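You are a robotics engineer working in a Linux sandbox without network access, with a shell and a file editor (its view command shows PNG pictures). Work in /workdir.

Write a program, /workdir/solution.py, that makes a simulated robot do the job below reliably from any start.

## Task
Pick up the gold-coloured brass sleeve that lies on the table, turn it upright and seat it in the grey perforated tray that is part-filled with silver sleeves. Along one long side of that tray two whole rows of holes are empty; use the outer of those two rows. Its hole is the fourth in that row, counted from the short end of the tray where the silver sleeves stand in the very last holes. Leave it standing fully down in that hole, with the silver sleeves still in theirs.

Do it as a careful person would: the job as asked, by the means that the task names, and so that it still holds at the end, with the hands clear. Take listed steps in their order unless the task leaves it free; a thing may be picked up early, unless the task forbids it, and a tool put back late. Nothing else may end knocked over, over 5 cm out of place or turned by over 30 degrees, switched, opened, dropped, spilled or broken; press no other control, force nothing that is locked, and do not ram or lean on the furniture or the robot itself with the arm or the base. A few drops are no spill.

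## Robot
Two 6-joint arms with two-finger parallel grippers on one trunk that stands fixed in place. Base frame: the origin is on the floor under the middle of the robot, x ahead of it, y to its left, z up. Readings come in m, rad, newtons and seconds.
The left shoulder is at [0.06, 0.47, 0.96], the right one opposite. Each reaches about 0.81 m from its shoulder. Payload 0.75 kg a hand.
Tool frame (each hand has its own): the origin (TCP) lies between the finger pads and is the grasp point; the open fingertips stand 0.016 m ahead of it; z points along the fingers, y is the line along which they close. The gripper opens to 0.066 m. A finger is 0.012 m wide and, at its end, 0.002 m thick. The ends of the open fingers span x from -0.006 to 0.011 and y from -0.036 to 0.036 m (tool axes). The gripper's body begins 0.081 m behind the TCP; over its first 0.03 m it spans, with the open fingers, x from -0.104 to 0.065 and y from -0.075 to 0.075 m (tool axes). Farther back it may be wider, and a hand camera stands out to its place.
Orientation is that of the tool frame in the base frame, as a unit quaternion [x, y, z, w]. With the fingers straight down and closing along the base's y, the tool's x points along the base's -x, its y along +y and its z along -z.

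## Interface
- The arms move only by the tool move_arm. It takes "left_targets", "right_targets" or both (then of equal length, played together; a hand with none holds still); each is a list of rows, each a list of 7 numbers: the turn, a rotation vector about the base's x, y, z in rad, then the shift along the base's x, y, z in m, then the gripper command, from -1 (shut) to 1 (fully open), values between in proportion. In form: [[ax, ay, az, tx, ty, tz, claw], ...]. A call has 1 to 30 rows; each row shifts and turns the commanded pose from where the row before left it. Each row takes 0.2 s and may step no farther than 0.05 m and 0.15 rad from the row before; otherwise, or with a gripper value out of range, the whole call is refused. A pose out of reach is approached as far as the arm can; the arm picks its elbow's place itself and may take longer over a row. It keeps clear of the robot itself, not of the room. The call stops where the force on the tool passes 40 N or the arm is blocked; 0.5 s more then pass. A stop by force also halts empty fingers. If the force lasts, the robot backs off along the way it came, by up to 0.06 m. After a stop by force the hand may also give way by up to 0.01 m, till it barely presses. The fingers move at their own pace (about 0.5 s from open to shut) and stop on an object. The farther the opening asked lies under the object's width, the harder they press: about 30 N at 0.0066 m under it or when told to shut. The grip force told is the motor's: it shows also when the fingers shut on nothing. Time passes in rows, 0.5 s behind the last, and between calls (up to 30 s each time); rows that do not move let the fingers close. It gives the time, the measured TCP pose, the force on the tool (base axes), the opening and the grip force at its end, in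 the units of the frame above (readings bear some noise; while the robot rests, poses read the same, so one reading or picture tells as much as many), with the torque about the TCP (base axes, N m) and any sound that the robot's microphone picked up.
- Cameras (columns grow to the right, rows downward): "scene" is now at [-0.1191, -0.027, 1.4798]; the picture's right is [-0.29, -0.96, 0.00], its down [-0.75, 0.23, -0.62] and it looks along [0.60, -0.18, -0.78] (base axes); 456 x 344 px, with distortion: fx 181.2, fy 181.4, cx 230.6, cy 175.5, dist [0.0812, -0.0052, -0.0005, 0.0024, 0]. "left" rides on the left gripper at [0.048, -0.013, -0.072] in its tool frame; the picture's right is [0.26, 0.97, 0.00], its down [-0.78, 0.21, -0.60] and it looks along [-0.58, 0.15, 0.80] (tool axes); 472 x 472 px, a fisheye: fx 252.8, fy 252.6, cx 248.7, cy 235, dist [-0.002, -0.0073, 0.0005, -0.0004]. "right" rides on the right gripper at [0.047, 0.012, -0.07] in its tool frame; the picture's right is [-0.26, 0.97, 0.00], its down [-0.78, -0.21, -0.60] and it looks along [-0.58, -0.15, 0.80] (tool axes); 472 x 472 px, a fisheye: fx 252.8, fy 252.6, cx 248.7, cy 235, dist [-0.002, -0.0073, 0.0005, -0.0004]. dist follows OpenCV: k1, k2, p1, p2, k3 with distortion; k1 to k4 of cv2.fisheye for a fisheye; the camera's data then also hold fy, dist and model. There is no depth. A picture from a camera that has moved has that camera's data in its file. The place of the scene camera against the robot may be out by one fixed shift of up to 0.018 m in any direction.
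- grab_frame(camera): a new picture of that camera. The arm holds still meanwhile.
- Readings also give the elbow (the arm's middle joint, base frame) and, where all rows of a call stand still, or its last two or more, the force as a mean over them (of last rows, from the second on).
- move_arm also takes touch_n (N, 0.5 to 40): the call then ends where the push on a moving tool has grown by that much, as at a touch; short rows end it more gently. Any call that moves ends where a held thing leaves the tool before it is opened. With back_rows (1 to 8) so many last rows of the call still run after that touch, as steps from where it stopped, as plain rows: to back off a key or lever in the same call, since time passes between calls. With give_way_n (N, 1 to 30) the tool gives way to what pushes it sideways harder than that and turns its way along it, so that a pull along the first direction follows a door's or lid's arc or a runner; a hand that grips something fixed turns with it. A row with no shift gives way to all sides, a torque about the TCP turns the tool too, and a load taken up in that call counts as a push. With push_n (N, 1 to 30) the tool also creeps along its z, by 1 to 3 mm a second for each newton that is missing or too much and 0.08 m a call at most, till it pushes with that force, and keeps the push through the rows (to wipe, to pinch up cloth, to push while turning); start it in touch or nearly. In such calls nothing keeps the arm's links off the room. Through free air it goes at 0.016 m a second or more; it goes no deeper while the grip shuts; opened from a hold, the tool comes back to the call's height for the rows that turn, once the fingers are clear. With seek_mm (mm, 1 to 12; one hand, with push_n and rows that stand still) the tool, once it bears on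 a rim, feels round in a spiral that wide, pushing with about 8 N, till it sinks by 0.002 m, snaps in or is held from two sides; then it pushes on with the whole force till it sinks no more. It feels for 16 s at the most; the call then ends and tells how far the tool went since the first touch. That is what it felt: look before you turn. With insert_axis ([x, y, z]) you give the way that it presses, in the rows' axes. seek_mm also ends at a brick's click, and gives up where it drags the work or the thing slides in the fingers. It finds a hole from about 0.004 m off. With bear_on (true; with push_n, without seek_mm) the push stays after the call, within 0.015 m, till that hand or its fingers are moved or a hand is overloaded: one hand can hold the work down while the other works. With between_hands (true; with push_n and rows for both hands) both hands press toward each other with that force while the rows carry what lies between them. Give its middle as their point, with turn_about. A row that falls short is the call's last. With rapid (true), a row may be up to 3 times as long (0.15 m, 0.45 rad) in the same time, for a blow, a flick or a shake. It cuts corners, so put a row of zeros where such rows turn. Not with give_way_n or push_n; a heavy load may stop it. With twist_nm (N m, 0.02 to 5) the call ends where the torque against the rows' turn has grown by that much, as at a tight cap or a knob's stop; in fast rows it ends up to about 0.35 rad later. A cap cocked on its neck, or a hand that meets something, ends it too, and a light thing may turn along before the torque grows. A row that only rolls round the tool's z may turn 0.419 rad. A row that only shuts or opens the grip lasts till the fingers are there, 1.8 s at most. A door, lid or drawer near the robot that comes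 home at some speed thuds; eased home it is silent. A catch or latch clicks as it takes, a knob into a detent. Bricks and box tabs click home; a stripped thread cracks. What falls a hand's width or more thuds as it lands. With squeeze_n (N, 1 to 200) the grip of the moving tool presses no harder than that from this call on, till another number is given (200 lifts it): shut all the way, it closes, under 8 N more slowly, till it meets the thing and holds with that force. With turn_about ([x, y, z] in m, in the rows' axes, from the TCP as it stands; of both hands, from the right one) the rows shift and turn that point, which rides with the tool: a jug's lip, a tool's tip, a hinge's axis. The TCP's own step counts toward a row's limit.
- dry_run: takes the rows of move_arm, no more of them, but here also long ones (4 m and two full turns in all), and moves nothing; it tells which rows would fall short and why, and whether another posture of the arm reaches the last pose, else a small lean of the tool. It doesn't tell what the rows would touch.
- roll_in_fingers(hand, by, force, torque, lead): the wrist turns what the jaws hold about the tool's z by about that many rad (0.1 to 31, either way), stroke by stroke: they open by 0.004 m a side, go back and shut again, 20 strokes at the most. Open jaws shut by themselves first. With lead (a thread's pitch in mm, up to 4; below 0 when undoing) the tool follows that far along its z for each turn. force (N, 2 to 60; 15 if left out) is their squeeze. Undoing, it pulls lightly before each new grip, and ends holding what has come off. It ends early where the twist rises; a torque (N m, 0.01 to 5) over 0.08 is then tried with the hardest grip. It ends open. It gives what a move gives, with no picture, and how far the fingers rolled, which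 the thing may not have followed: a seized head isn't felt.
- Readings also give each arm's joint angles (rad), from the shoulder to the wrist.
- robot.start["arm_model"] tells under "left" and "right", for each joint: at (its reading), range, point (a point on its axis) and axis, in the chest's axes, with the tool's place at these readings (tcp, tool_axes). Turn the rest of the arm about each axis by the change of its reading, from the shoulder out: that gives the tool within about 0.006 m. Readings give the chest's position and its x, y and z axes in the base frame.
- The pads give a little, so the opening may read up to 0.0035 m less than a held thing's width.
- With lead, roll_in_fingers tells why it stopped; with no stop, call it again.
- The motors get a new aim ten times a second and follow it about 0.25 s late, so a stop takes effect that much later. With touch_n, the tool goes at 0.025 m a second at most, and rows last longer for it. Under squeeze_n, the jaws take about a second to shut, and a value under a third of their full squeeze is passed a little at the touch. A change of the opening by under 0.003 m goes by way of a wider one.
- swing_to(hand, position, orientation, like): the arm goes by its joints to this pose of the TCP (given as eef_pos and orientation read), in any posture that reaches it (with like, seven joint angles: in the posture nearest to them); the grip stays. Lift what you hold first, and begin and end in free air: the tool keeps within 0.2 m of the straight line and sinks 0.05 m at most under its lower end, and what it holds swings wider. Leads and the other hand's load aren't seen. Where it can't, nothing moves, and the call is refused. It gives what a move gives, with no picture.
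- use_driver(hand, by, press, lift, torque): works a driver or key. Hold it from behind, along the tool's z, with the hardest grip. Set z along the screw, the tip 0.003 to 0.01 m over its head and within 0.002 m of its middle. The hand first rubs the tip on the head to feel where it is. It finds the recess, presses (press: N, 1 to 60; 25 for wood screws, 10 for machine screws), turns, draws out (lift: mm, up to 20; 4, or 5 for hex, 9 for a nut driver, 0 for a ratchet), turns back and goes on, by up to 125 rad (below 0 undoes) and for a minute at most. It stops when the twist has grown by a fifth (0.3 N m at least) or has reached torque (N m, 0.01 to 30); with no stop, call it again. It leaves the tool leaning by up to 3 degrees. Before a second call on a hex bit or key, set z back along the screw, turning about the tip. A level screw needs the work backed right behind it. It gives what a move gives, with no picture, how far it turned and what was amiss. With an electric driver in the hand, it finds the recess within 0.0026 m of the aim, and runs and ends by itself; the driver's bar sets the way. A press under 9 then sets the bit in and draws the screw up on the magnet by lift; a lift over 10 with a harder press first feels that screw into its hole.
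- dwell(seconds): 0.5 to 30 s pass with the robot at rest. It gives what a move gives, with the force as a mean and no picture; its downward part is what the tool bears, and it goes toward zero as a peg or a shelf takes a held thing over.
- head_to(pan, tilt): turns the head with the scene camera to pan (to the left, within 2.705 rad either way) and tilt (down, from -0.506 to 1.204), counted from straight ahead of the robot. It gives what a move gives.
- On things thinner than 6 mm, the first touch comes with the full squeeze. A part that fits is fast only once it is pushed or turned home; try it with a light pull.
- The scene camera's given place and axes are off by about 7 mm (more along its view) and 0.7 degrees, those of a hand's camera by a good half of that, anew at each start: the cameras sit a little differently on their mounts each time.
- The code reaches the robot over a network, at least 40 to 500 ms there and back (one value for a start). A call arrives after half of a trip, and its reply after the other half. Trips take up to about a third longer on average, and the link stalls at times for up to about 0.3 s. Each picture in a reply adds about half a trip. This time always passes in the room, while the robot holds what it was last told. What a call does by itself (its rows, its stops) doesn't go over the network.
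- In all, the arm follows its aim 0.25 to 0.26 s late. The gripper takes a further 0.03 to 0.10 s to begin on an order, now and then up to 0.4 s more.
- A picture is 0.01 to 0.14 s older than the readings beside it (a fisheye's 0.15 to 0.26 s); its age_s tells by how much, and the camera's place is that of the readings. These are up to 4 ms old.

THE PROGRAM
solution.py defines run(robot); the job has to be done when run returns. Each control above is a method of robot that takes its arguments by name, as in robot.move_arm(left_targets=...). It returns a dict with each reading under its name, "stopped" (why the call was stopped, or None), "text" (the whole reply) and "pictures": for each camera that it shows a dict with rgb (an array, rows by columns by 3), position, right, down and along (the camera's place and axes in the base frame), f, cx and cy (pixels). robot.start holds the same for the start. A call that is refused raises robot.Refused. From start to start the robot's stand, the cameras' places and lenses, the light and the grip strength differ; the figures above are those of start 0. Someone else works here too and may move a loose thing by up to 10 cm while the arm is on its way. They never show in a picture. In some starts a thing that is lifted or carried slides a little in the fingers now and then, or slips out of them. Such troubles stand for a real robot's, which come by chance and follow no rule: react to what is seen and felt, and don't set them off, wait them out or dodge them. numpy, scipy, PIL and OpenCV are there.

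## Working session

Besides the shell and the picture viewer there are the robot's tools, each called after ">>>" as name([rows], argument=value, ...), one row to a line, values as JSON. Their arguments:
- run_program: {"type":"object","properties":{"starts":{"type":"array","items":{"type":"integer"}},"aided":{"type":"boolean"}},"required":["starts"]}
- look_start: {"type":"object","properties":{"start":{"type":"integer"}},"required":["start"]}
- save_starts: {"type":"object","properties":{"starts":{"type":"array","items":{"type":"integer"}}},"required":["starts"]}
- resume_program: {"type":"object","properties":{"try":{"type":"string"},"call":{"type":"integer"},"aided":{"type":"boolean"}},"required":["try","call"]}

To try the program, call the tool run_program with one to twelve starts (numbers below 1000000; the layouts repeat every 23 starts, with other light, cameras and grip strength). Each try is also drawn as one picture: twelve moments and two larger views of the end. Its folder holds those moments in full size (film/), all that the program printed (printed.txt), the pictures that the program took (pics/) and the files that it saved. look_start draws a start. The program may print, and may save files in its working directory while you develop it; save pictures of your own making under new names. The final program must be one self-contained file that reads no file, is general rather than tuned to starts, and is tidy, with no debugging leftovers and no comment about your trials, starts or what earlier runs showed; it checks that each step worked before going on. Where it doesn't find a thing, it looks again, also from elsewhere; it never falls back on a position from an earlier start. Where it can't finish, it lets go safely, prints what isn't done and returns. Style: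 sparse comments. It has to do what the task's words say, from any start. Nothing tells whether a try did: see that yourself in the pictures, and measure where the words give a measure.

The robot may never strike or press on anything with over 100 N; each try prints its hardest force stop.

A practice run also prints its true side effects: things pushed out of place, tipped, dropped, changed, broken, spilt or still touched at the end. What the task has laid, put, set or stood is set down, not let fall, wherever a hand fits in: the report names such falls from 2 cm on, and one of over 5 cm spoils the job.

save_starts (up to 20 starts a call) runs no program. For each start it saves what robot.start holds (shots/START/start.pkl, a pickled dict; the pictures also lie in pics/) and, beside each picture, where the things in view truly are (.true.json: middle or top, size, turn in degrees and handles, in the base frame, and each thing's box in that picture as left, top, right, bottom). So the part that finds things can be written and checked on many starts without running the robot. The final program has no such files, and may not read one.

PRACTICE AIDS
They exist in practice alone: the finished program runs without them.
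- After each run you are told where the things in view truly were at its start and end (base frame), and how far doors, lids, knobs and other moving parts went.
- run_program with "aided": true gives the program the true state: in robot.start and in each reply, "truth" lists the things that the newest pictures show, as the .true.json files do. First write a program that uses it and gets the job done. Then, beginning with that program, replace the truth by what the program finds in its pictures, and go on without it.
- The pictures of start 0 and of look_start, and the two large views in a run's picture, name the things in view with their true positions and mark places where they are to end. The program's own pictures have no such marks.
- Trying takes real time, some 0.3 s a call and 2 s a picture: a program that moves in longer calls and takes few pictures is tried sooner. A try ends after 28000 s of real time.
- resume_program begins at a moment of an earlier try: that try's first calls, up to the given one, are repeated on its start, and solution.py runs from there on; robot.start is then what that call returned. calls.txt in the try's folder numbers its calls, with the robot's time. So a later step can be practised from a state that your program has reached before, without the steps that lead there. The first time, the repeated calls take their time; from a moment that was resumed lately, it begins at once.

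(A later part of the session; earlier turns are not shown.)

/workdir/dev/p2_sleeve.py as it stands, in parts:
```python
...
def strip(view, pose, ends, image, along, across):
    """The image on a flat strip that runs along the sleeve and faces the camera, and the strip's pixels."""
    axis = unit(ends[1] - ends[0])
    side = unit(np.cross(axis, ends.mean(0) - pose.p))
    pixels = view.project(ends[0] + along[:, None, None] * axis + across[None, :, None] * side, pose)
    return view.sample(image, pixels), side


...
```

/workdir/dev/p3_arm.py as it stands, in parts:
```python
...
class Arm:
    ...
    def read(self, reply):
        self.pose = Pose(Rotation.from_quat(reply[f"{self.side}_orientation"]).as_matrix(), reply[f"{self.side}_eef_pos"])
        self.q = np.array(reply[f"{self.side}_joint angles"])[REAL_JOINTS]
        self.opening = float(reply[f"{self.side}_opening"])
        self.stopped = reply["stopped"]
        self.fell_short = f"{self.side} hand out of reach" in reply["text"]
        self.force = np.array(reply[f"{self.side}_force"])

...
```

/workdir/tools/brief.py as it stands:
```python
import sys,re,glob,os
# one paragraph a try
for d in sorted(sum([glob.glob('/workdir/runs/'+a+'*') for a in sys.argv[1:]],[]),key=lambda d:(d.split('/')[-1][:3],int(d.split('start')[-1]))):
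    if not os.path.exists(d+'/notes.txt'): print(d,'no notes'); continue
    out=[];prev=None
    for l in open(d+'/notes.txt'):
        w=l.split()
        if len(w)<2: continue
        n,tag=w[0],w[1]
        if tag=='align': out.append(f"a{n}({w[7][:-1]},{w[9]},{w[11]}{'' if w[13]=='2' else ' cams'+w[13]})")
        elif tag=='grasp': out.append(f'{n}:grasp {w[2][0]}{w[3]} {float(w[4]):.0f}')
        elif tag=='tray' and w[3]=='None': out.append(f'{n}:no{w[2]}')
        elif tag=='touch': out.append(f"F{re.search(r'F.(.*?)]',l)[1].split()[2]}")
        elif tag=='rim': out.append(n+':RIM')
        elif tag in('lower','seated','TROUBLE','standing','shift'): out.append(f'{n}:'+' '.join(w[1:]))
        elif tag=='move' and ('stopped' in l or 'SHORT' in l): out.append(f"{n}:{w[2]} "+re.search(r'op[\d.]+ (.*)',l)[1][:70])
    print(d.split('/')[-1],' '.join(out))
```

>>> run_program(starts=[4,8,9,10,11,12,13,14])

```text
start 4: the program ran to its end; ended at 108 s after 95 calls; force stops 0; side effects: none; picture: runs/012_start4/film.png
truly, at the start (base frame, m): brass sleeve middle [0.338, 0.149, 0.784], turned -90.0 degrees; front row tray hole top [0.315, -0.144, 0.782], turned -90.0 degrees; metal sleeve middle [0.359, -0.144, 0.814], turned 25.0 degrees; metal sleeve middle [0.359, -0.167, 0.814], turned 48.0 degrees; metal sleeve middle [0.359, -0.122, 0.814], turned 2.0 degrees; metal sleeve middle [0.381, -0.144, 0.814], turned -174.0 degrees; metal sleeve middle [0.359, -0.1, 0.814], turned -21.0 degrees; metal sleeve middle [0.381, -0.167, 0.814], turned -151.0 degrees; metal sleeve middle [0.381, -0.122, 0.814], turned 163.0 degrees; metal sleeve middle [0.359, -0.211, 0.814], turned 71.0 degrees; metal sleeve middle [0.381, -0.189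, 0.814], turned -128.0 degrees; metal sleeve middle [0.359, -0.078, 0.814], turned -44.0 degrees; metal sleeve middle [0.403, -0.144, 0.814], turned 56.0 degrees; metal sleeve middle [0.403, -0.167, 0.814], turned 79.0 degrees; metal sleeve middle [0.381, -0.211, 0.814], turned -105.0 degrees; metal sleeve middle [0.403, -0.122, 0.814], turned 33.0 degrees
truly, at the end (base frame, m): brass sleeve middle [0.316, -0.145, 0.814], turned -42.0 degrees; front row tray hole top [0.315, -0.144, 0.782], turned -90.0 degrees; metal sleeve middle [0.359, -0.211, 0.814], turned 71.0 degrees; metal sleeve middle [0.381, -0.211, 0.814], turned -105.0 degrees; metal sleeve middle [0.381, -0.189, 0.814], turned -128.0 degrees; metal sleeve middle [0.359, -0.167, 0.814], turned 48.0 degrees; metal sleeve middle [0.381, -0.167, 0.814], turned -151.0 degrees; metal sleeve middle [0.403, -0.167, 0.814], turned 79.0 degrees; metal sleeve middle [0.359, -0.144, 0.814], turned 25.0 degrees; metal sleeve middle [0.381, -0.144, 0.814], turned -174.0 degrees; metal sleeve middle [0.403, -0.144, 0.814], turned 56.0 degrees; metal sleeve middle [0.359, -0.122, 0.814], turned 2.0 degrees; metal sleeve middle [0.381, -0.122, 0.814], turned 163.0 degrees; metal sleeve middle [0.403, -0.122, 0.814], turned 33.0 degrees; metal sleeve middle [0.359, -0.1, 0.814], turned -21.0 degrees; metal sleeve middle [0.522, 0.212, 0.818], turned -90.0 degrees

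start 8: the program ran to its end; ended at 144 s after 91 calls; force stops 0; side effects: none; picture: runs/012_start8/film.png
truly, at the start (base frame, m): brass sleeve middle [0.388, 0.149, 0.784], turned -90.0 degrees; front row tray hole top [0.365, -0.144, 0.782], turned -90.0 degrees; metal sleeve middle [0.409, -0.122, 0.814], turned 2.0 degrees; metal sleeve middle [0.409, -0.1, 0.814], turned -21.0 degrees; metal sleeve middle [0.409, -0.144, 0.814], turned 25.0 degrees; metal sleeve middle [0.409, -0.078, 0.814], turned -44.0 degrees; metal sleeve middle [0.409, -0.166, 0.814], turned 48.0 degrees; metal sleeve middle [0.409, -0.056, 0.814], turned -67.0 degrees; metal sleeve middle [0.431, -0.122, 0.814], turned 163.0 degrees; metal sleeve middle [0.431, -0.144, 0.814], turned -174.0 degrees; metal sleeve middle [0.431, -0.078, 0.814], turned 140.0 degrees; metal sleeve middle [0.431, -0.166, 0.814], turned -151.0 degrees; metal sleeve middle [0.431, -0.056, 0.814], turned 117.0 degrees; metal sleeve middle [0.453, -0.122, 0.814], turned 33.0 degrees; metal sleeve middle [0.453, -0.1, 0.814], turned 10.0 degrees; part-filled sleeve tray middle [0.42, -0.1, 0.796], turned -90.0 degrees
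truly, at the end (base frame, m): brass sleeve middle [0.365, -0.145, 0.814], turned 26.0 degrees; front row tray hole top [0.365, -0.144, 0.782], turned -90.0 degrees; metal sleeve middle [0.409, -0.211, 0.814], turned 71.0 degrees; metal sleeve middle [0.431, -0.211, 0.814], turned -105.0 degrees; metal sleeve middle [0.431, -0.189, 0.814], turned -128.0 degrees; metal sleeve middle [0.453, -0.211, 0.814], turned 125.0 degrees; metal sleeve middle [0.409, -0.167, 0.814], turned 48.0 degrees; metal sleeve middle [0.453, -0.189, 0.814], turned 102.0 degrees; metal sleeve middle [0.431, -0.167, 0.814], turned -151.0 degrees; metal sleeve middle [0.409, -0.144, 0.814], turned 25.0 degrees; metal sleeve middle [0.453, -0.167, 0.814], turned 79.0 degrees; metal sleeve middle [0.431, -0.144, 0.814], turned -174.0 degrees; metal sleeve middle [0.409, -0.122, 0.814], turned 2.0 degrees; metal sleeve middle [0.453, -0.144, 0.814], turned 56.0 degrees; metal sleeve middle [0.431, -0.122, 0.814], turned 163.0 degrees; metal sleeve middle [0.409, -0.1, 0.814], turned -21.0 degrees

start 9: the program ran to its end; ended at 125 s after 89 calls; force stops 0; side effects: none; picture: runs/012_start9/film.png
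truly, at the start (base frame, m): brass sleeve middle [0.438, 0.099, 0.784], turned -90.0 degrees; front row tray hole top [0.415, -0.194, 0.782], turned -90.0 degrees; metal sleeve middle [0.459, -0.194, 0.814], turned 25.0 degrees; metal sleeve middle [0.459, -0.217, 0.814], turned 48.0 degrees; metal sleeve middle [0.459, -0.172, 0.814], turned 2.0 degrees; metal sleeve middle [0.459, -0.15, 0.814], turned -21.0 degrees; metal sleeve middle [0.459, -0.261, 0.814], turned 71.0 degrees; metal sleeve middle [0.481, -0.194, 0.814], turned -174.0 degrees; metal sleeve middle [0.481, -0.217, 0.814], turned -151.0 degrees; metal sleeve middle [0.481, -0.172, 0.814], turned 163.0 degrees; metal sleeve middle [0.459, -0.128, 0.814], turned -44.0 degrees; metal sleeve middle [0.481, -0.239, 0.814], turned -128.0 degrees; metal sleeve middle [0.481, -0.261, 0.814], turned -105.0 degrees; metal sleeve middle [0.459, -0.106, 0.814], turned -67.0 degrees; metal sleeve middle [0.481, -0.128, 0.814], turned 140.0 degrees; metal sleeve middle [0.503, -0.194, 0.814], turned 56.0 degrees
truly, at the end (base frame, m): brass sleeve middle [0.415, -0.194, 0.814], turned 16.0 degrees; front row tray hole top [0.415, -0.194, 0.782], turned -90.0 degrees; metal sleeve middle [0.459, -0.261, 0.814], turned 71.0 degrees; metal sleeve middle [0.481, -0.261, 0.814], turned -105.0 degrees; metal sleeve middle [0.459, -0.217, 0.814], turned 48.0 degrees; metal sleeve middle [0.481, -0.239, 0.814], turned -128.0 degrees; metal sleeve middle [0.459, -0.194, 0.814], turned 25.0 degrees; metal sleeve middle [0.481, -0.217, 0.814], turned -151.0 degrees; metal sleeve middle [0.503, -0.261, 0.814], turned 125.0 degrees; metal sleeve middle [0.503, -0.239, 0.814], turned 102.0 degrees; metal sleeve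 middle [0.459, -0.172, 0.814], turned 2.0 degrees; metal sleeve middle [0.481, -0.194, 0.814], turned -174.0 degrees; metal sleeve middle [0.503, -0.217, 0.814], turned 79.0 degrees; metal sleeve middle [0.481, -0.172, 0.814], turned 163.0 degrees; metal sleeve middle [0.459, -0.15, 0.814], turned -21.0 degrees; metal sleeve middle [0.503, -0.194, 0.814], turned 56.0 degrees

start 10: the program ran to its end; ended at 109 s after 89 calls; force stops 0; side effects: none; picture: runs/012_start10/film.png
truly, at the start (base frame, m): brass sleeve middle [0.338, 0.149, 0.784], turned -90.0 degrees; front row tray hole top [0.315, -0.144, 0.782], turned -90.0 degrees; metal sleeve middle [0.522, 0.212, 0.818], turned -90.0 degrees; metal sleeve middle [0.522, 0.176, 0.818], turned -50.0 degrees; metal sleeve middle [0.522, 0.14, 0.818], turned -10.0 degrees; metal sleeve middle [0.558, 0.212, 0.818], turned 110.0 degrees; metal sleeve middle [0.558, 0.176, 0.818], turned 150.0 degrees; short metal sleeve middle [0.558, 0.14, 0.814], turned -90.0 degrees; sleeve rack middle [0.54, 0.14, 0.793], turned -90.0 degrees; metal sleeve middle [0.359, -0.1, 0.814], turned -21.0 degrees; metal sleeve middle [0.359, -0.122, 0.814], turned 2.0 degrees; metal sleeve middle [0.359, -0.078, 0.814], turned -44.0 degrees; reject tray middle [0.55, 0.36, 0.796], turned -90.0 degrees; metal sleeve middle [0.359, -0.144, 0.814], turned 25.0 degrees; metal sleeve middle [0.359, -0.056, 0.814], turned -67.0 degrees; metal sleeve middle [0.359, -0.167, 0.814], turned 48.0 degrees
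truly, at the end (base frame, m): brass sleeve middle [0.316, -0.145, 0.814], turned 19.0 degrees; front row tray hole top [0.315, -0.144, 0.782], turned -90.0 degrees; metal sleeve middle [0.359, -0.211, 0.814], turned 71.0 degrees; metal sleeve middle [0.381, -0.211, 0.814], turned -105.0 degrees; metal sleeve middle [0.403, -0.211, 0.814], turned 125.0 degrees; metal sleeve middle [0.381, -0.189, 0.814], turned -128.0 degrees; metal sleeve middle [0.359, -0.167, 0.814], turned 48.0 degrees; metal sleeve middle [0.403, -0.189, 0.814], turned 102.0 degrees; metal sleeve middle [0.381, -0.167, 0.814], turned -151.0 degrees; metal sleeve middle [0.403, -0.167, 0.814], turned 79.0 degrees; metal sleeve middle [0.359, -0.144, 0.814], turned 25.0 degrees; metal sleeve middle [0.381, -0.144, 0.814], turned -174.0 degrees; metal sleeve middle [0.403, -0.144, 0.814], turned 56.0 degrees; metal sleeve middle [0.359, -0.122, 0.814], turned 2.0 degrees; metal sleeve middle [0.381, -0.122, 0.814], turned 163.0 degrees; metal sleeve middle [0.403, -0.122, 0.814], turned 33.0 degrees

start 11: the program ran to its end; ended at 105 s after 83 calls; force stops 0; side effects: none; picture: runs/012_start11/film.png
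truly, at the start (base frame, m): brass sleeve middle [0.388, 0.149, 0.784], turned -90.0 degrees; front row tray hole top [0.365, -0.144, 0.782], turned -90.0 degrees; metal sleeve middle [0.453, -0.011, 0.814], turned -82.0 degrees; metal sleeve middle [0.431, -0.034, 0.814], turned 94.0 degrees; metal sleeve middle [0.409, -0.056, 0.814], turned -67.0 degrees; metal sleeve middle [0.453, -0.034, 0.814], turned -59.0 degrees; metal sleeve middle [0.431, -0.056, 0.814], turned 117.0 degrees; metal sleeve middle [0.409, -0.078, 0.814], turned -44.0 degrees; metal sleeve middle [0.409, -0.1, 0.814], turned -21.0 degrees; metal sleeve middle [0.409, -0.122, 0.814], turned 2.0 degrees; metal sleeve middle [0.409, -0.144, 0.814], turned 25.0 degrees; metal sleeve middle [0.453, -0.056, 0.814], turned -36.0 degrees; metal sleeve middle [0.431, -0.078, 0.814], turned 140.0 degrees; metal sleeve middle [0.409, -0.167, 0.814], turned 48.0 degrees; metal sleeve middle [0.431, -0.122, 0.814], turned 163.0 degrees; metal sleeve middle [0.572, 0.14, 0.818], turned -10.0 degrees
truly, at the end (base frame, m): brass sleeve middle [0.366, -0.146, 0.814], turned 30.0 degrees; front row tray hole top [0.365, -0.144, 0.782], turned -90.0 degrees; metal sleeve middle [0.409, -0.211, 0.814], turned 71.0 degrees; metal sleeve middle [0.431, -0.211, 0.814], turned -105.0 degrees; metal sleeve middle [0.431, -0.189, 0.814], turned -128.0 degrees; metal sleeve middle [0.453, -0.211, 0.814], turned 125.0 degrees; metal sleeve middle [0.409, -0.167, 0.814], turned 48.0 degrees; metal sleeve middle [0.453, -0.189, 0.814], turned 102.0 degrees; metal sleeve middle [0.431, -0.167, 0.814], turned -151.0 degrees; metal sleeve middle [0.409, -0.144, 0.814], turned 25.0 degrees; metal sleeve middle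 [0.453, -0.167, 0.814], turned 79.0 degrees; metal sleeve middle [0.431, -0.144, 0.814], turned -174.0 degrees; metal sleeve middle [0.409, -0.122, 0.814], turned 2.0 degrees; metal sleeve middle [0.453, -0.144, 0.814], turned 56.0 degrees; metal sleeve middle [0.431, -0.122, 0.814], turned 163.0 degrees; metal sleeve middle [0.409, -0.1, 0.814], turned -21.0 degrees

start 12: the program ran to its end; ended at 126 s after 101 calls; force stops 0; side effects: none; picture: runs/012_start12/film.png
truly, at the start (base frame, m): brass sleeve middle [0.438, 0.099, 0.784], turned -90.0 degrees; front row tray hole top [0.415, -0.194, 0.782], turned -90.0 degrees; metal sleeve middle [0.459, -0.194, 0.814], turned 25.0 degrees; metal sleeve middle [0.459, -0.172, 0.814], turned 2.0 degrees; metal sleeve middle [0.459, -0.217, 0.814], turned 48.0 degrees; metal sleeve middle [0.459, -0.15, 0.814], turned -21.0 degrees; metal sleeve middle [0.459, -0.128, 0.814], turned -44.0 degrees; metal sleeve middle [0.481, -0.194, 0.814], turned -174.0 degrees; metal sleeve middle [0.481, -0.172, 0.814], turned 163.0 degrees; metal sleeve middle [0.459, -0.261, 0.814], turned 71.0 degrees; metal sleeve middle [0.481, -0.217, 0.814], turned -151.0 degrees; metal sleeve middle [0.481, -0.239, 0.814], turned -128.0 degrees; metal sleeve middle [0.459, -0.106, 0.814], turned -67.0 degrees; metal sleeve middle [0.481, -0.128, 0.814], turned 140.0 degrees; metal sleeve middle [0.481, -0.261, 0.814], turned -105.0 degrees; metal sleeve middle [0.503, -0.194, 0.814], turned 56.0 degrees
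truly, at the end (base frame, m): brass sleeve middle [0.414, -0.194, 0.814], turned 55.0 degrees; front row tray hole top [0.415, -0.194, 0.782], turned -90.0 degrees; metal sleeve middle [0.459, -0.261, 0.814], turned 71.0 degrees; metal sleeve middle [0.481, -0.261, 0.814], turned -105.0 degrees; metal sleeve middle [0.459, -0.217, 0.814], turned 48.0 degrees; metal sleeve middle [0.481, -0.239, 0.814], turned -128.0 degrees; metal sleeve middle [0.459, -0.194, 0.814], turned 25.0 degrees; metal sleeve middle [0.481, -0.217, 0.814], turned -151.0 degrees; metal sleeve middle [0.503, -0.261, 0.814], turned 125.0 degrees; metal sleeve middle [0.503, -0.239, 0.814], turned 102.0 degrees; metal sleeve middle [0.459, -0.172, 0.814], turned 2.0 degrees; metal sleeve middle [0.481, -0.194, 0.814], turned -174.0 degrees; metal sleeve middle [0.503, -0.217, 0.814], turned 79.0 degrees; metal sleeve middle [0.481, -0.172, 0.814], turned 163.0 degrees; metal sleeve middle [0.459, -0.15, 0.814], turned -21.0 degrees; metal sleeve middle [0.503, -0.194, 0.814], turned 56.0 degrees

start 13: the program ran to its end; ended at 109 s after 97 calls; force stops 0; side effects: none; picture: runs/012_start13/film.png
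truly, at the start (base frame, m): brass sleeve middle [0.338, 0.149, 0.784], turned -90.0 degrees; front row tray hole top [0.315, -0.144, 0.782], turned -90.0 degrees; metal sleeve middle [0.403, -0.011, 0.814], turned -82.0 degrees; metal sleeve middle [0.381, -0.034, 0.814], turned 94.0 degrees; metal sleeve middle [0.403, -0.034, 0.814], turned -59.0 degrees; metal sleeve middle [0.359, -0.122, 0.814], turned 2.0 degrees; metal sleeve middle [0.359, -0.144, 0.814], turned 25.0 degrees; metal sleeve middle [0.359, -0.056, 0.814], turned -67.0 degrees; metal sleeve middle [0.359, -0.1, 0.814], turned -21.0 degrees; metal sleeve middle [0.359, -0.166, 0.814], turned 48.0 degrees; metal sleeve middle [0.381, -0.056, 0.814], turned 117.0 degrees; metal sleeve middle [0.359, -0.078, 0.814], turned -44.0 degrees; metal sleeve middle [0.381, -0.122, 0.814], turned 163.0 degrees; metal sleeve middle [0.403, -0.056, 0.814], turned -36.0 degrees; metal sleeve middle [0.381, -0.144, 0.814], turned -174.0 degrees; metal sleeve middle [0.522, 0.104, 0.818], turned 30.0 degrees
truly, at the end (base frame, m): brass sleeve middle [0.315, -0.146, 0.814], turned 16.0 degrees; front row tray hole top [0.315, -0.144, 0.782], turned -90.0 degrees; metal sleeve middle [0.359, -0.211, 0.814], turned 71.0 degrees; metal sleeve middle [0.381, -0.211, 0.814], turned -105.0 degrees; metal sleeve middle [0.381, -0.189, 0.814], turned -128.0 degrees; metal sleeve middle [0.403, -0.189, 0.814], turned 102.0 degrees; metal sleeve middle [0.359, -0.167, 0.814], turned 48.0 degrees; metal sleeve middle [0.381, -0.167, 0.814], turned -151.0 degrees; metal sleeve middle [0.403, -0.167, 0.814], turned 79.0 degrees; metal sleeve middle [0.359, -0.144, 0.814], turned 25.0 degrees; metal sleeve middle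 [0.381, -0.144, 0.814], turned -174.0 degrees; metal sleeve middle [0.403, -0.144, 0.814], turned 56.0 degrees; metal sleeve middle [0.359, -0.122, 0.814], turned 2.0 degrees; metal sleeve middle [0.381, -0.122, 0.814], turned 163.0 degrees; metal sleeve middle [0.403, -0.122, 0.814], turned 33.0 degrees; metal sleeve middle [0.359, -0.1, 0.814], turned -21.0 degrees

start 14: the program ran to its end; ended at 107 s after 91 calls; force stops 0; side effects: none; picture: runs/012_start14/film.png
truly, at the start (base frame, m): brass sleeve middle [0.388, 0.149, 0.784], turned -90.0 degrees; front row tray hole top [0.365, -0.144, 0.782], turned -90.0 degrees; metal sleeve middle [0.409, -0.1, 0.814], turned -21.0 degrees; metal sleeve middle [0.409, -0.122, 0.814], turned 2.0 degrees; metal sleeve middle [0.409, -0.078, 0.814], turned -44.0 degrees; metal sleeve middle [0.409, -0.144, 0.814], turned 25.0 degrees; metal sleeve middle [0.409, -0.056, 0.814], turned -67.0 degrees; metal sleeve middle [0.409, -0.167, 0.814], turned 48.0 degrees; metal sleeve middle [0.431, -0.122, 0.814], turned 163.0 degrees; metal sleeve middle [0.431, -0.078, 0.814], turned 140.0 degrees; metal sleeve middle [0.431, -0.144, 0.814], turned -174.0 degrees; metal sleeve middle [0.431, -0.056, 0.814], turned 117.0 degrees; metal sleeve middle [0.431, -0.167, 0.814], turned -151.0 degrees; metal sleeve middle [0.431, -0.034, 0.814], turned 94.0 degrees; metal sleeve middle [0.409, -0.211, 0.814], turned 71.0 degrees; part-filled sleeve tray middle [0.42, -0.1, 0.796], turned -90.0 degrees
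truly, at the end (base frame, m): brass sleeve middle [0.366, -0.145, 0.814], turned 36.0 degrees; front row tray hole top [0.365, -0.145, 0.782], turned -90.0 degrees; metal sleeve middle [0.409, -0.211, 0.814], turned 71.0 degrees; metal sleeve middle [0.431, -0.211, 0.814], turned -105.0 degrees; metal sleeve middle [0.431, -0.189, 0.814], turned -128.0 degrees; metal sleeve middle [0.453, -0.211, 0.814], turned 125.0 degrees; metal sleeve middle [0.409, -0.167, 0.814], turned 48.0 degrees; metal sleeve middle [0.453, -0.189, 0.814], turned 102.0 degrees; metal sleeve middle [0.431, -0.167, 0.814], turned -151.0 degrees; metal sleeve middle [0.409, -0.145, 0.814], turned 25.0 degrees; metal sleeve middle [0.453, -0.167, 0.814], turned 79.0 degrees; metal sleeve middle [0.431, -0.145, 0.814], turned -174.0 degrees; metal sleeve middle [0.409, -0.123, 0.814], turned 2.0 degrees; metal sleeve middle [0.453, -0.145, 0.814], turned 56.0 degrees; metal sleeve middle [0.431, -0.123, 0.814], turned 163.0 degrees; metal sleeve middle [0.409, -0.1, 0.814], turned -21.0 degrees
```

```bash
cd /workdir; python tools/brief.py 012; cat runs/012*/printed.txt
```

```text
012_start4 8:grasp l1 18 F11.8 a45(31.7,4.65,4.2) a50(12.6,2.09,1.9) a56(8.1,1.16,0.4) 59:nol a59(5.8,0.25,0.5) 67:nol a67(-8.3,1.22,0.8) 70:lower False [16.9] 72:nol 82:lower True [31.2] 89:nol 90:seated [1.0 1.9 -0.4 0.2 0.4 -0.4] 1
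012_start8 5:grasp l1 30 F18.2 a44(41.4,11.60,5.1) a50(19.2,1.34,0.5) a55(7.4,0.28,1.1) a67(-8.4,0.75,2.1) 69:lower False [17.0] 79:lower True [31.1] 87:seated [1.1 0.8 -1.9 -0.3 -0.5 -1.9] 2
012_start9 5:grasp l1 30 F14.2 a42(35.6,8.96,1.9) a48(11.2,2.69,1.9) a54(6.5,0.34,1.5) a64(-8.9,1.26,1.9) 67:lower False [15.8] 77:lower True [32.0] 85:seated [0.1 0.5 -1.0 -0.8 -0.3 -1.0] 2
012_start10 8:grasp l1 18 F11.7 a45(32.1,9.19,4.6) a51(17.6,1.57,1.1) a55(6.7,0.58,0.4) 64:nol a64(-6.8,0.77,1.7) 67:lower False [17.0] 69:nol 77:lower True [31.5] 83:nol 84:seated [2.1 1.5 -1.3 0.2 0.2 -1.3] 1
012_start11 5:grasp l1 30 F10.7 a42(35.5,3.59,1.4) a46(14.6,0.29,0.7) a50(5.6,0.62,0.8) a57(-8.2,0.52,0.8) 61:lower False [16.8] 71:lower True [31.7] 79:seated [1.6 1.2 -1.0 0.8 0.5 -1.0] 2
012_start12 5:grasp l1 30 F13.1 a52(35.2,12.88,3.9) a56(19.8,0.51,3.5) a62(6.5,1.24,1.8) a74(-7.6,1.66,1.0) 79:lower False [16.7] 81:nol 89:lower True [28.1] 97:seated [0.3 -0.9 -0.9 -1.5 -1.3 -0.9] 2
012_start13 8:grasp l1 18 F14.3 a45(31.4,6.33,1.9) a51(11.8,1.36,1.8) a57(7.2,0.37,2.3) 70:nol a70(-8.5,1.04,1.7) 73:lower False [15.8] 75:nol 84:lower True [31.0] 92:seated [1.3 0.8 -1.2 0.2 0.3 -1.2] 2
012_start14 5:grasp l1 30 F13.6 a44(37.9,1.79,3.9) a50(17.8,1.19,2.7) a56(6.9,1.89,2.9) a67(-9.1,0.82,1.2) 70:lower False [17.6] 72:nol 79:lower True [29.7] 87:seated [0.6 1.9 -1.3 -1.0 0.4 -1.3] 2
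```

```bash
cd /workdir && for d in runs/012_start*; do echo $d $(grep -E " (spot|track) " $d/notes.txt | sed -E 's/^[0-9]+ //; s/\.[0-9]//g' | head -3); grep " align " $d/notes.txt | sed -E 's/.*held//' | tr '\n' ' '; echo; done
```

```text
runs/012_start10 spot 16 [310 157 781 375 161 781] track [313 162 783 378 164 783] track [312 160 781 377 162 781]
[-14.8 -5.8 11.6 47.8 -3.7 28.9] [-14.4 -5.7 10.7 48.3 -4.1 27.9] [-14.3 -5.7 10.3 48.2 -4.3 27.9] [-13.8 -5.4 11.3 49.0 -4.2 27.8] 
runs/012_start11 spot 25 None spot 23 [345 152 791 410 153 791] track [357 149 784 422 149 784]
[-9.8 0.6 3.6 46.5 1.1 36.0] [-9.2 1.1 3.3 47.1 1.3 35.7] [-9.1 0.7 3.5 47.2 0.8 35.8] [-8.7 0.7 3.3 47.6 0.5 35.8] 
runs/012_start12 spot 37 [411 87 802 476 87 802] track [412 100 793 477 98 793] track [406 99 795 471 96 795]
[-11.9 -7.2 -1.2 46.4 -6.8 27.4] [-11.1 -6.3 -2.0 46.7 -5.2 27.6] [-11.3 -7.5 -1.4 47.0 -7.3 27.1] [-11.0 -7.2 -1.0 47.7 -7.3 27.0] 
runs/012_start13 spot 42 [308 155 778 373 154 778] track [303 155 780 368 154 780] track [304 154 778 369 153 778]
[-12.6 -0.3 11.0 48.4 1.0 33.4] [-13.6 -1.4 12.2 47.8 -0.8 33.5] [-14.2 -1.4 11.7 47.2 -1.0 33.0] [-13.7 -1.7 12.7 47.9 -1.1 33.2] 
runs/012_start14 spot 33 [346 161 786 411 163 786] spot 35 [371 152 786 436 153 786] track [371 152 786 436 153 786]
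[-15.1 1.1 5.6 43.5 0.9 33.7] [-14.7 0.8 4.7 44.0 0.5 32.6] [-15.0 0.8 5.7 44.1 0.2 32.5] [-14.8 1.4 6.6 44.6 0.6 33.1] 
runs/012_start4 spot 12 [307 155 779 372 155 779] track [307 157 780 372 157 780] track [308 155 777 373 155 777]
[-16.3 -1.4 16.8 46.5 -0.9 33.3] [-15.5 -1.6 14.8 46.8 -0.5 33.4] [-15.6 -1.3 14.8 46.7 -0.2 33.4] [-15.8 -1.4 15.0 46.6 0.1 33.0] [-15.8 -1.5 16.1 46.9 -0.4 33.4] 
runs/012_start8 spot 31 [340 143 784 405 150 784] spot 27 [355 162 783 420 169 783] track [355 162 783 420 169 783]
[-11.4 -1.4 6.3 45.2 -1.4 38.3] [-10.6 -1.0 5.2 45.6 -1.5 37.9] [-11.1 -1.0 5.1 45.4 -1.7 37.3] [-10.1 -1.0 4.9 46.9 -1.7 36.2] 
runs/012_start9 spot 35 [403 91 781 468 92 781] track [398 95 777 463 95 777] track [399 96 777 464 97 777]
[-13.9 2.7 9.4 42.9 2.6 41.0] [-13.9 1.9 7.6 42.1 2.2 40.5] [-13.2 2.5 8.1 43.1 2.9 40.6] [-12.4 2.3 7.7 43.6 1.8 40.8] 
```

```bash
cd /workdir && python - <<'E'
import glob,re,numpy as np
np.set_printoptions(precision=1,suppress=True,linewidth=200)
for d in sorted(glob.glob('runs/01[12]_start*')):
    t=open(d+'/notes.txt').read()
    m=re.search(r' held \[(.*?)\] (\[.*?\]|None)',t)
    if not m: continue
    f=lambda s:np.array(s.strip('[]').split(),float)
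    a=f(re.findall(r' align .*held\[(.*?)\]',t)[1])
    print(d[5:].ljust(12),'nominal',f(m[1])-a,'seen',None if m[2]=='None' else f(m[2])-a)
E
```

```text
011_start2   nominal [ 1.7  4.7 -3.5  0.   4.4 -0.4] seen [ 0.6  1.8 -1.8 -0.7  3.2  0.5]
011_start3   nominal [-1.2  1.   0.7 -1.4  0.6  1.1] seen [-0.3  1.9 -0.7 -0.3  1.8 -0.8]
011_start5   nominal [ 4.7  0.9 -8.4  5.5  1.9 -9.7] seen [-1.9  2.5  1.8 -1.1  2.1  0.5]
011_start6   nominal [-5.5  5.8  5.6 -6.4  5.5  7.3] seen [-3.   1.7 -0.6 -3.6  1.3  0.6]
011_start7   nominal [-2.3  0.2  1.3 -4.6 -0.7  7.7] seen [ 2.  -1.1 -3.   0.1 -0.9  2.9]
012_start10  nominal [-0.3  5.7 -3.3 -1.2  4.1 -0.4] seen [-1.1  2.4 -0.9 -1.8  2.5  1.3]
012_start11  nominal [-2.8 -1.1  1.7 -2.8 -1.3  1.8] seen [-2.3 -0.2  1.4 -2.3 -0.3  1.6]
012_start12  nominal [-3.1  6.3  5.7 -4.6  5.2  8.6] seen [ 0.8 -3.4  0.4 -0.6 -3.3  3. ]
012_start13  nominal [-0.5  1.4 -4.6 -0.1  0.8 -5.8] seen [-1.9  2.3  0.3 -1.6  2.4 -0.7]
012_start14  nominal [ 1.4 -0.8 -0.5 -1.  -0.5  4.1] seen [ 2.  -0.6 -1.7  0.2 -0.5  1.9]
012_start4   nominal [ 1.4  1.6 -7.2  0.9  0.5 -5.7] seen [-0.2 -1.7  1.5 -0.6 -2.4  2.6]
012_start8   nominal [0.3 1.  0.8 0.4 1.5 0.6] seen [-0.6 -3.   1.4 -0.7 -3.   1.5]
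012_start9   nominal [ 2.1 -1.9 -2.5  2.4 -2.2 -2.9] seen [1.2 1.5 0.7 1.3 1.1 0.6]
```

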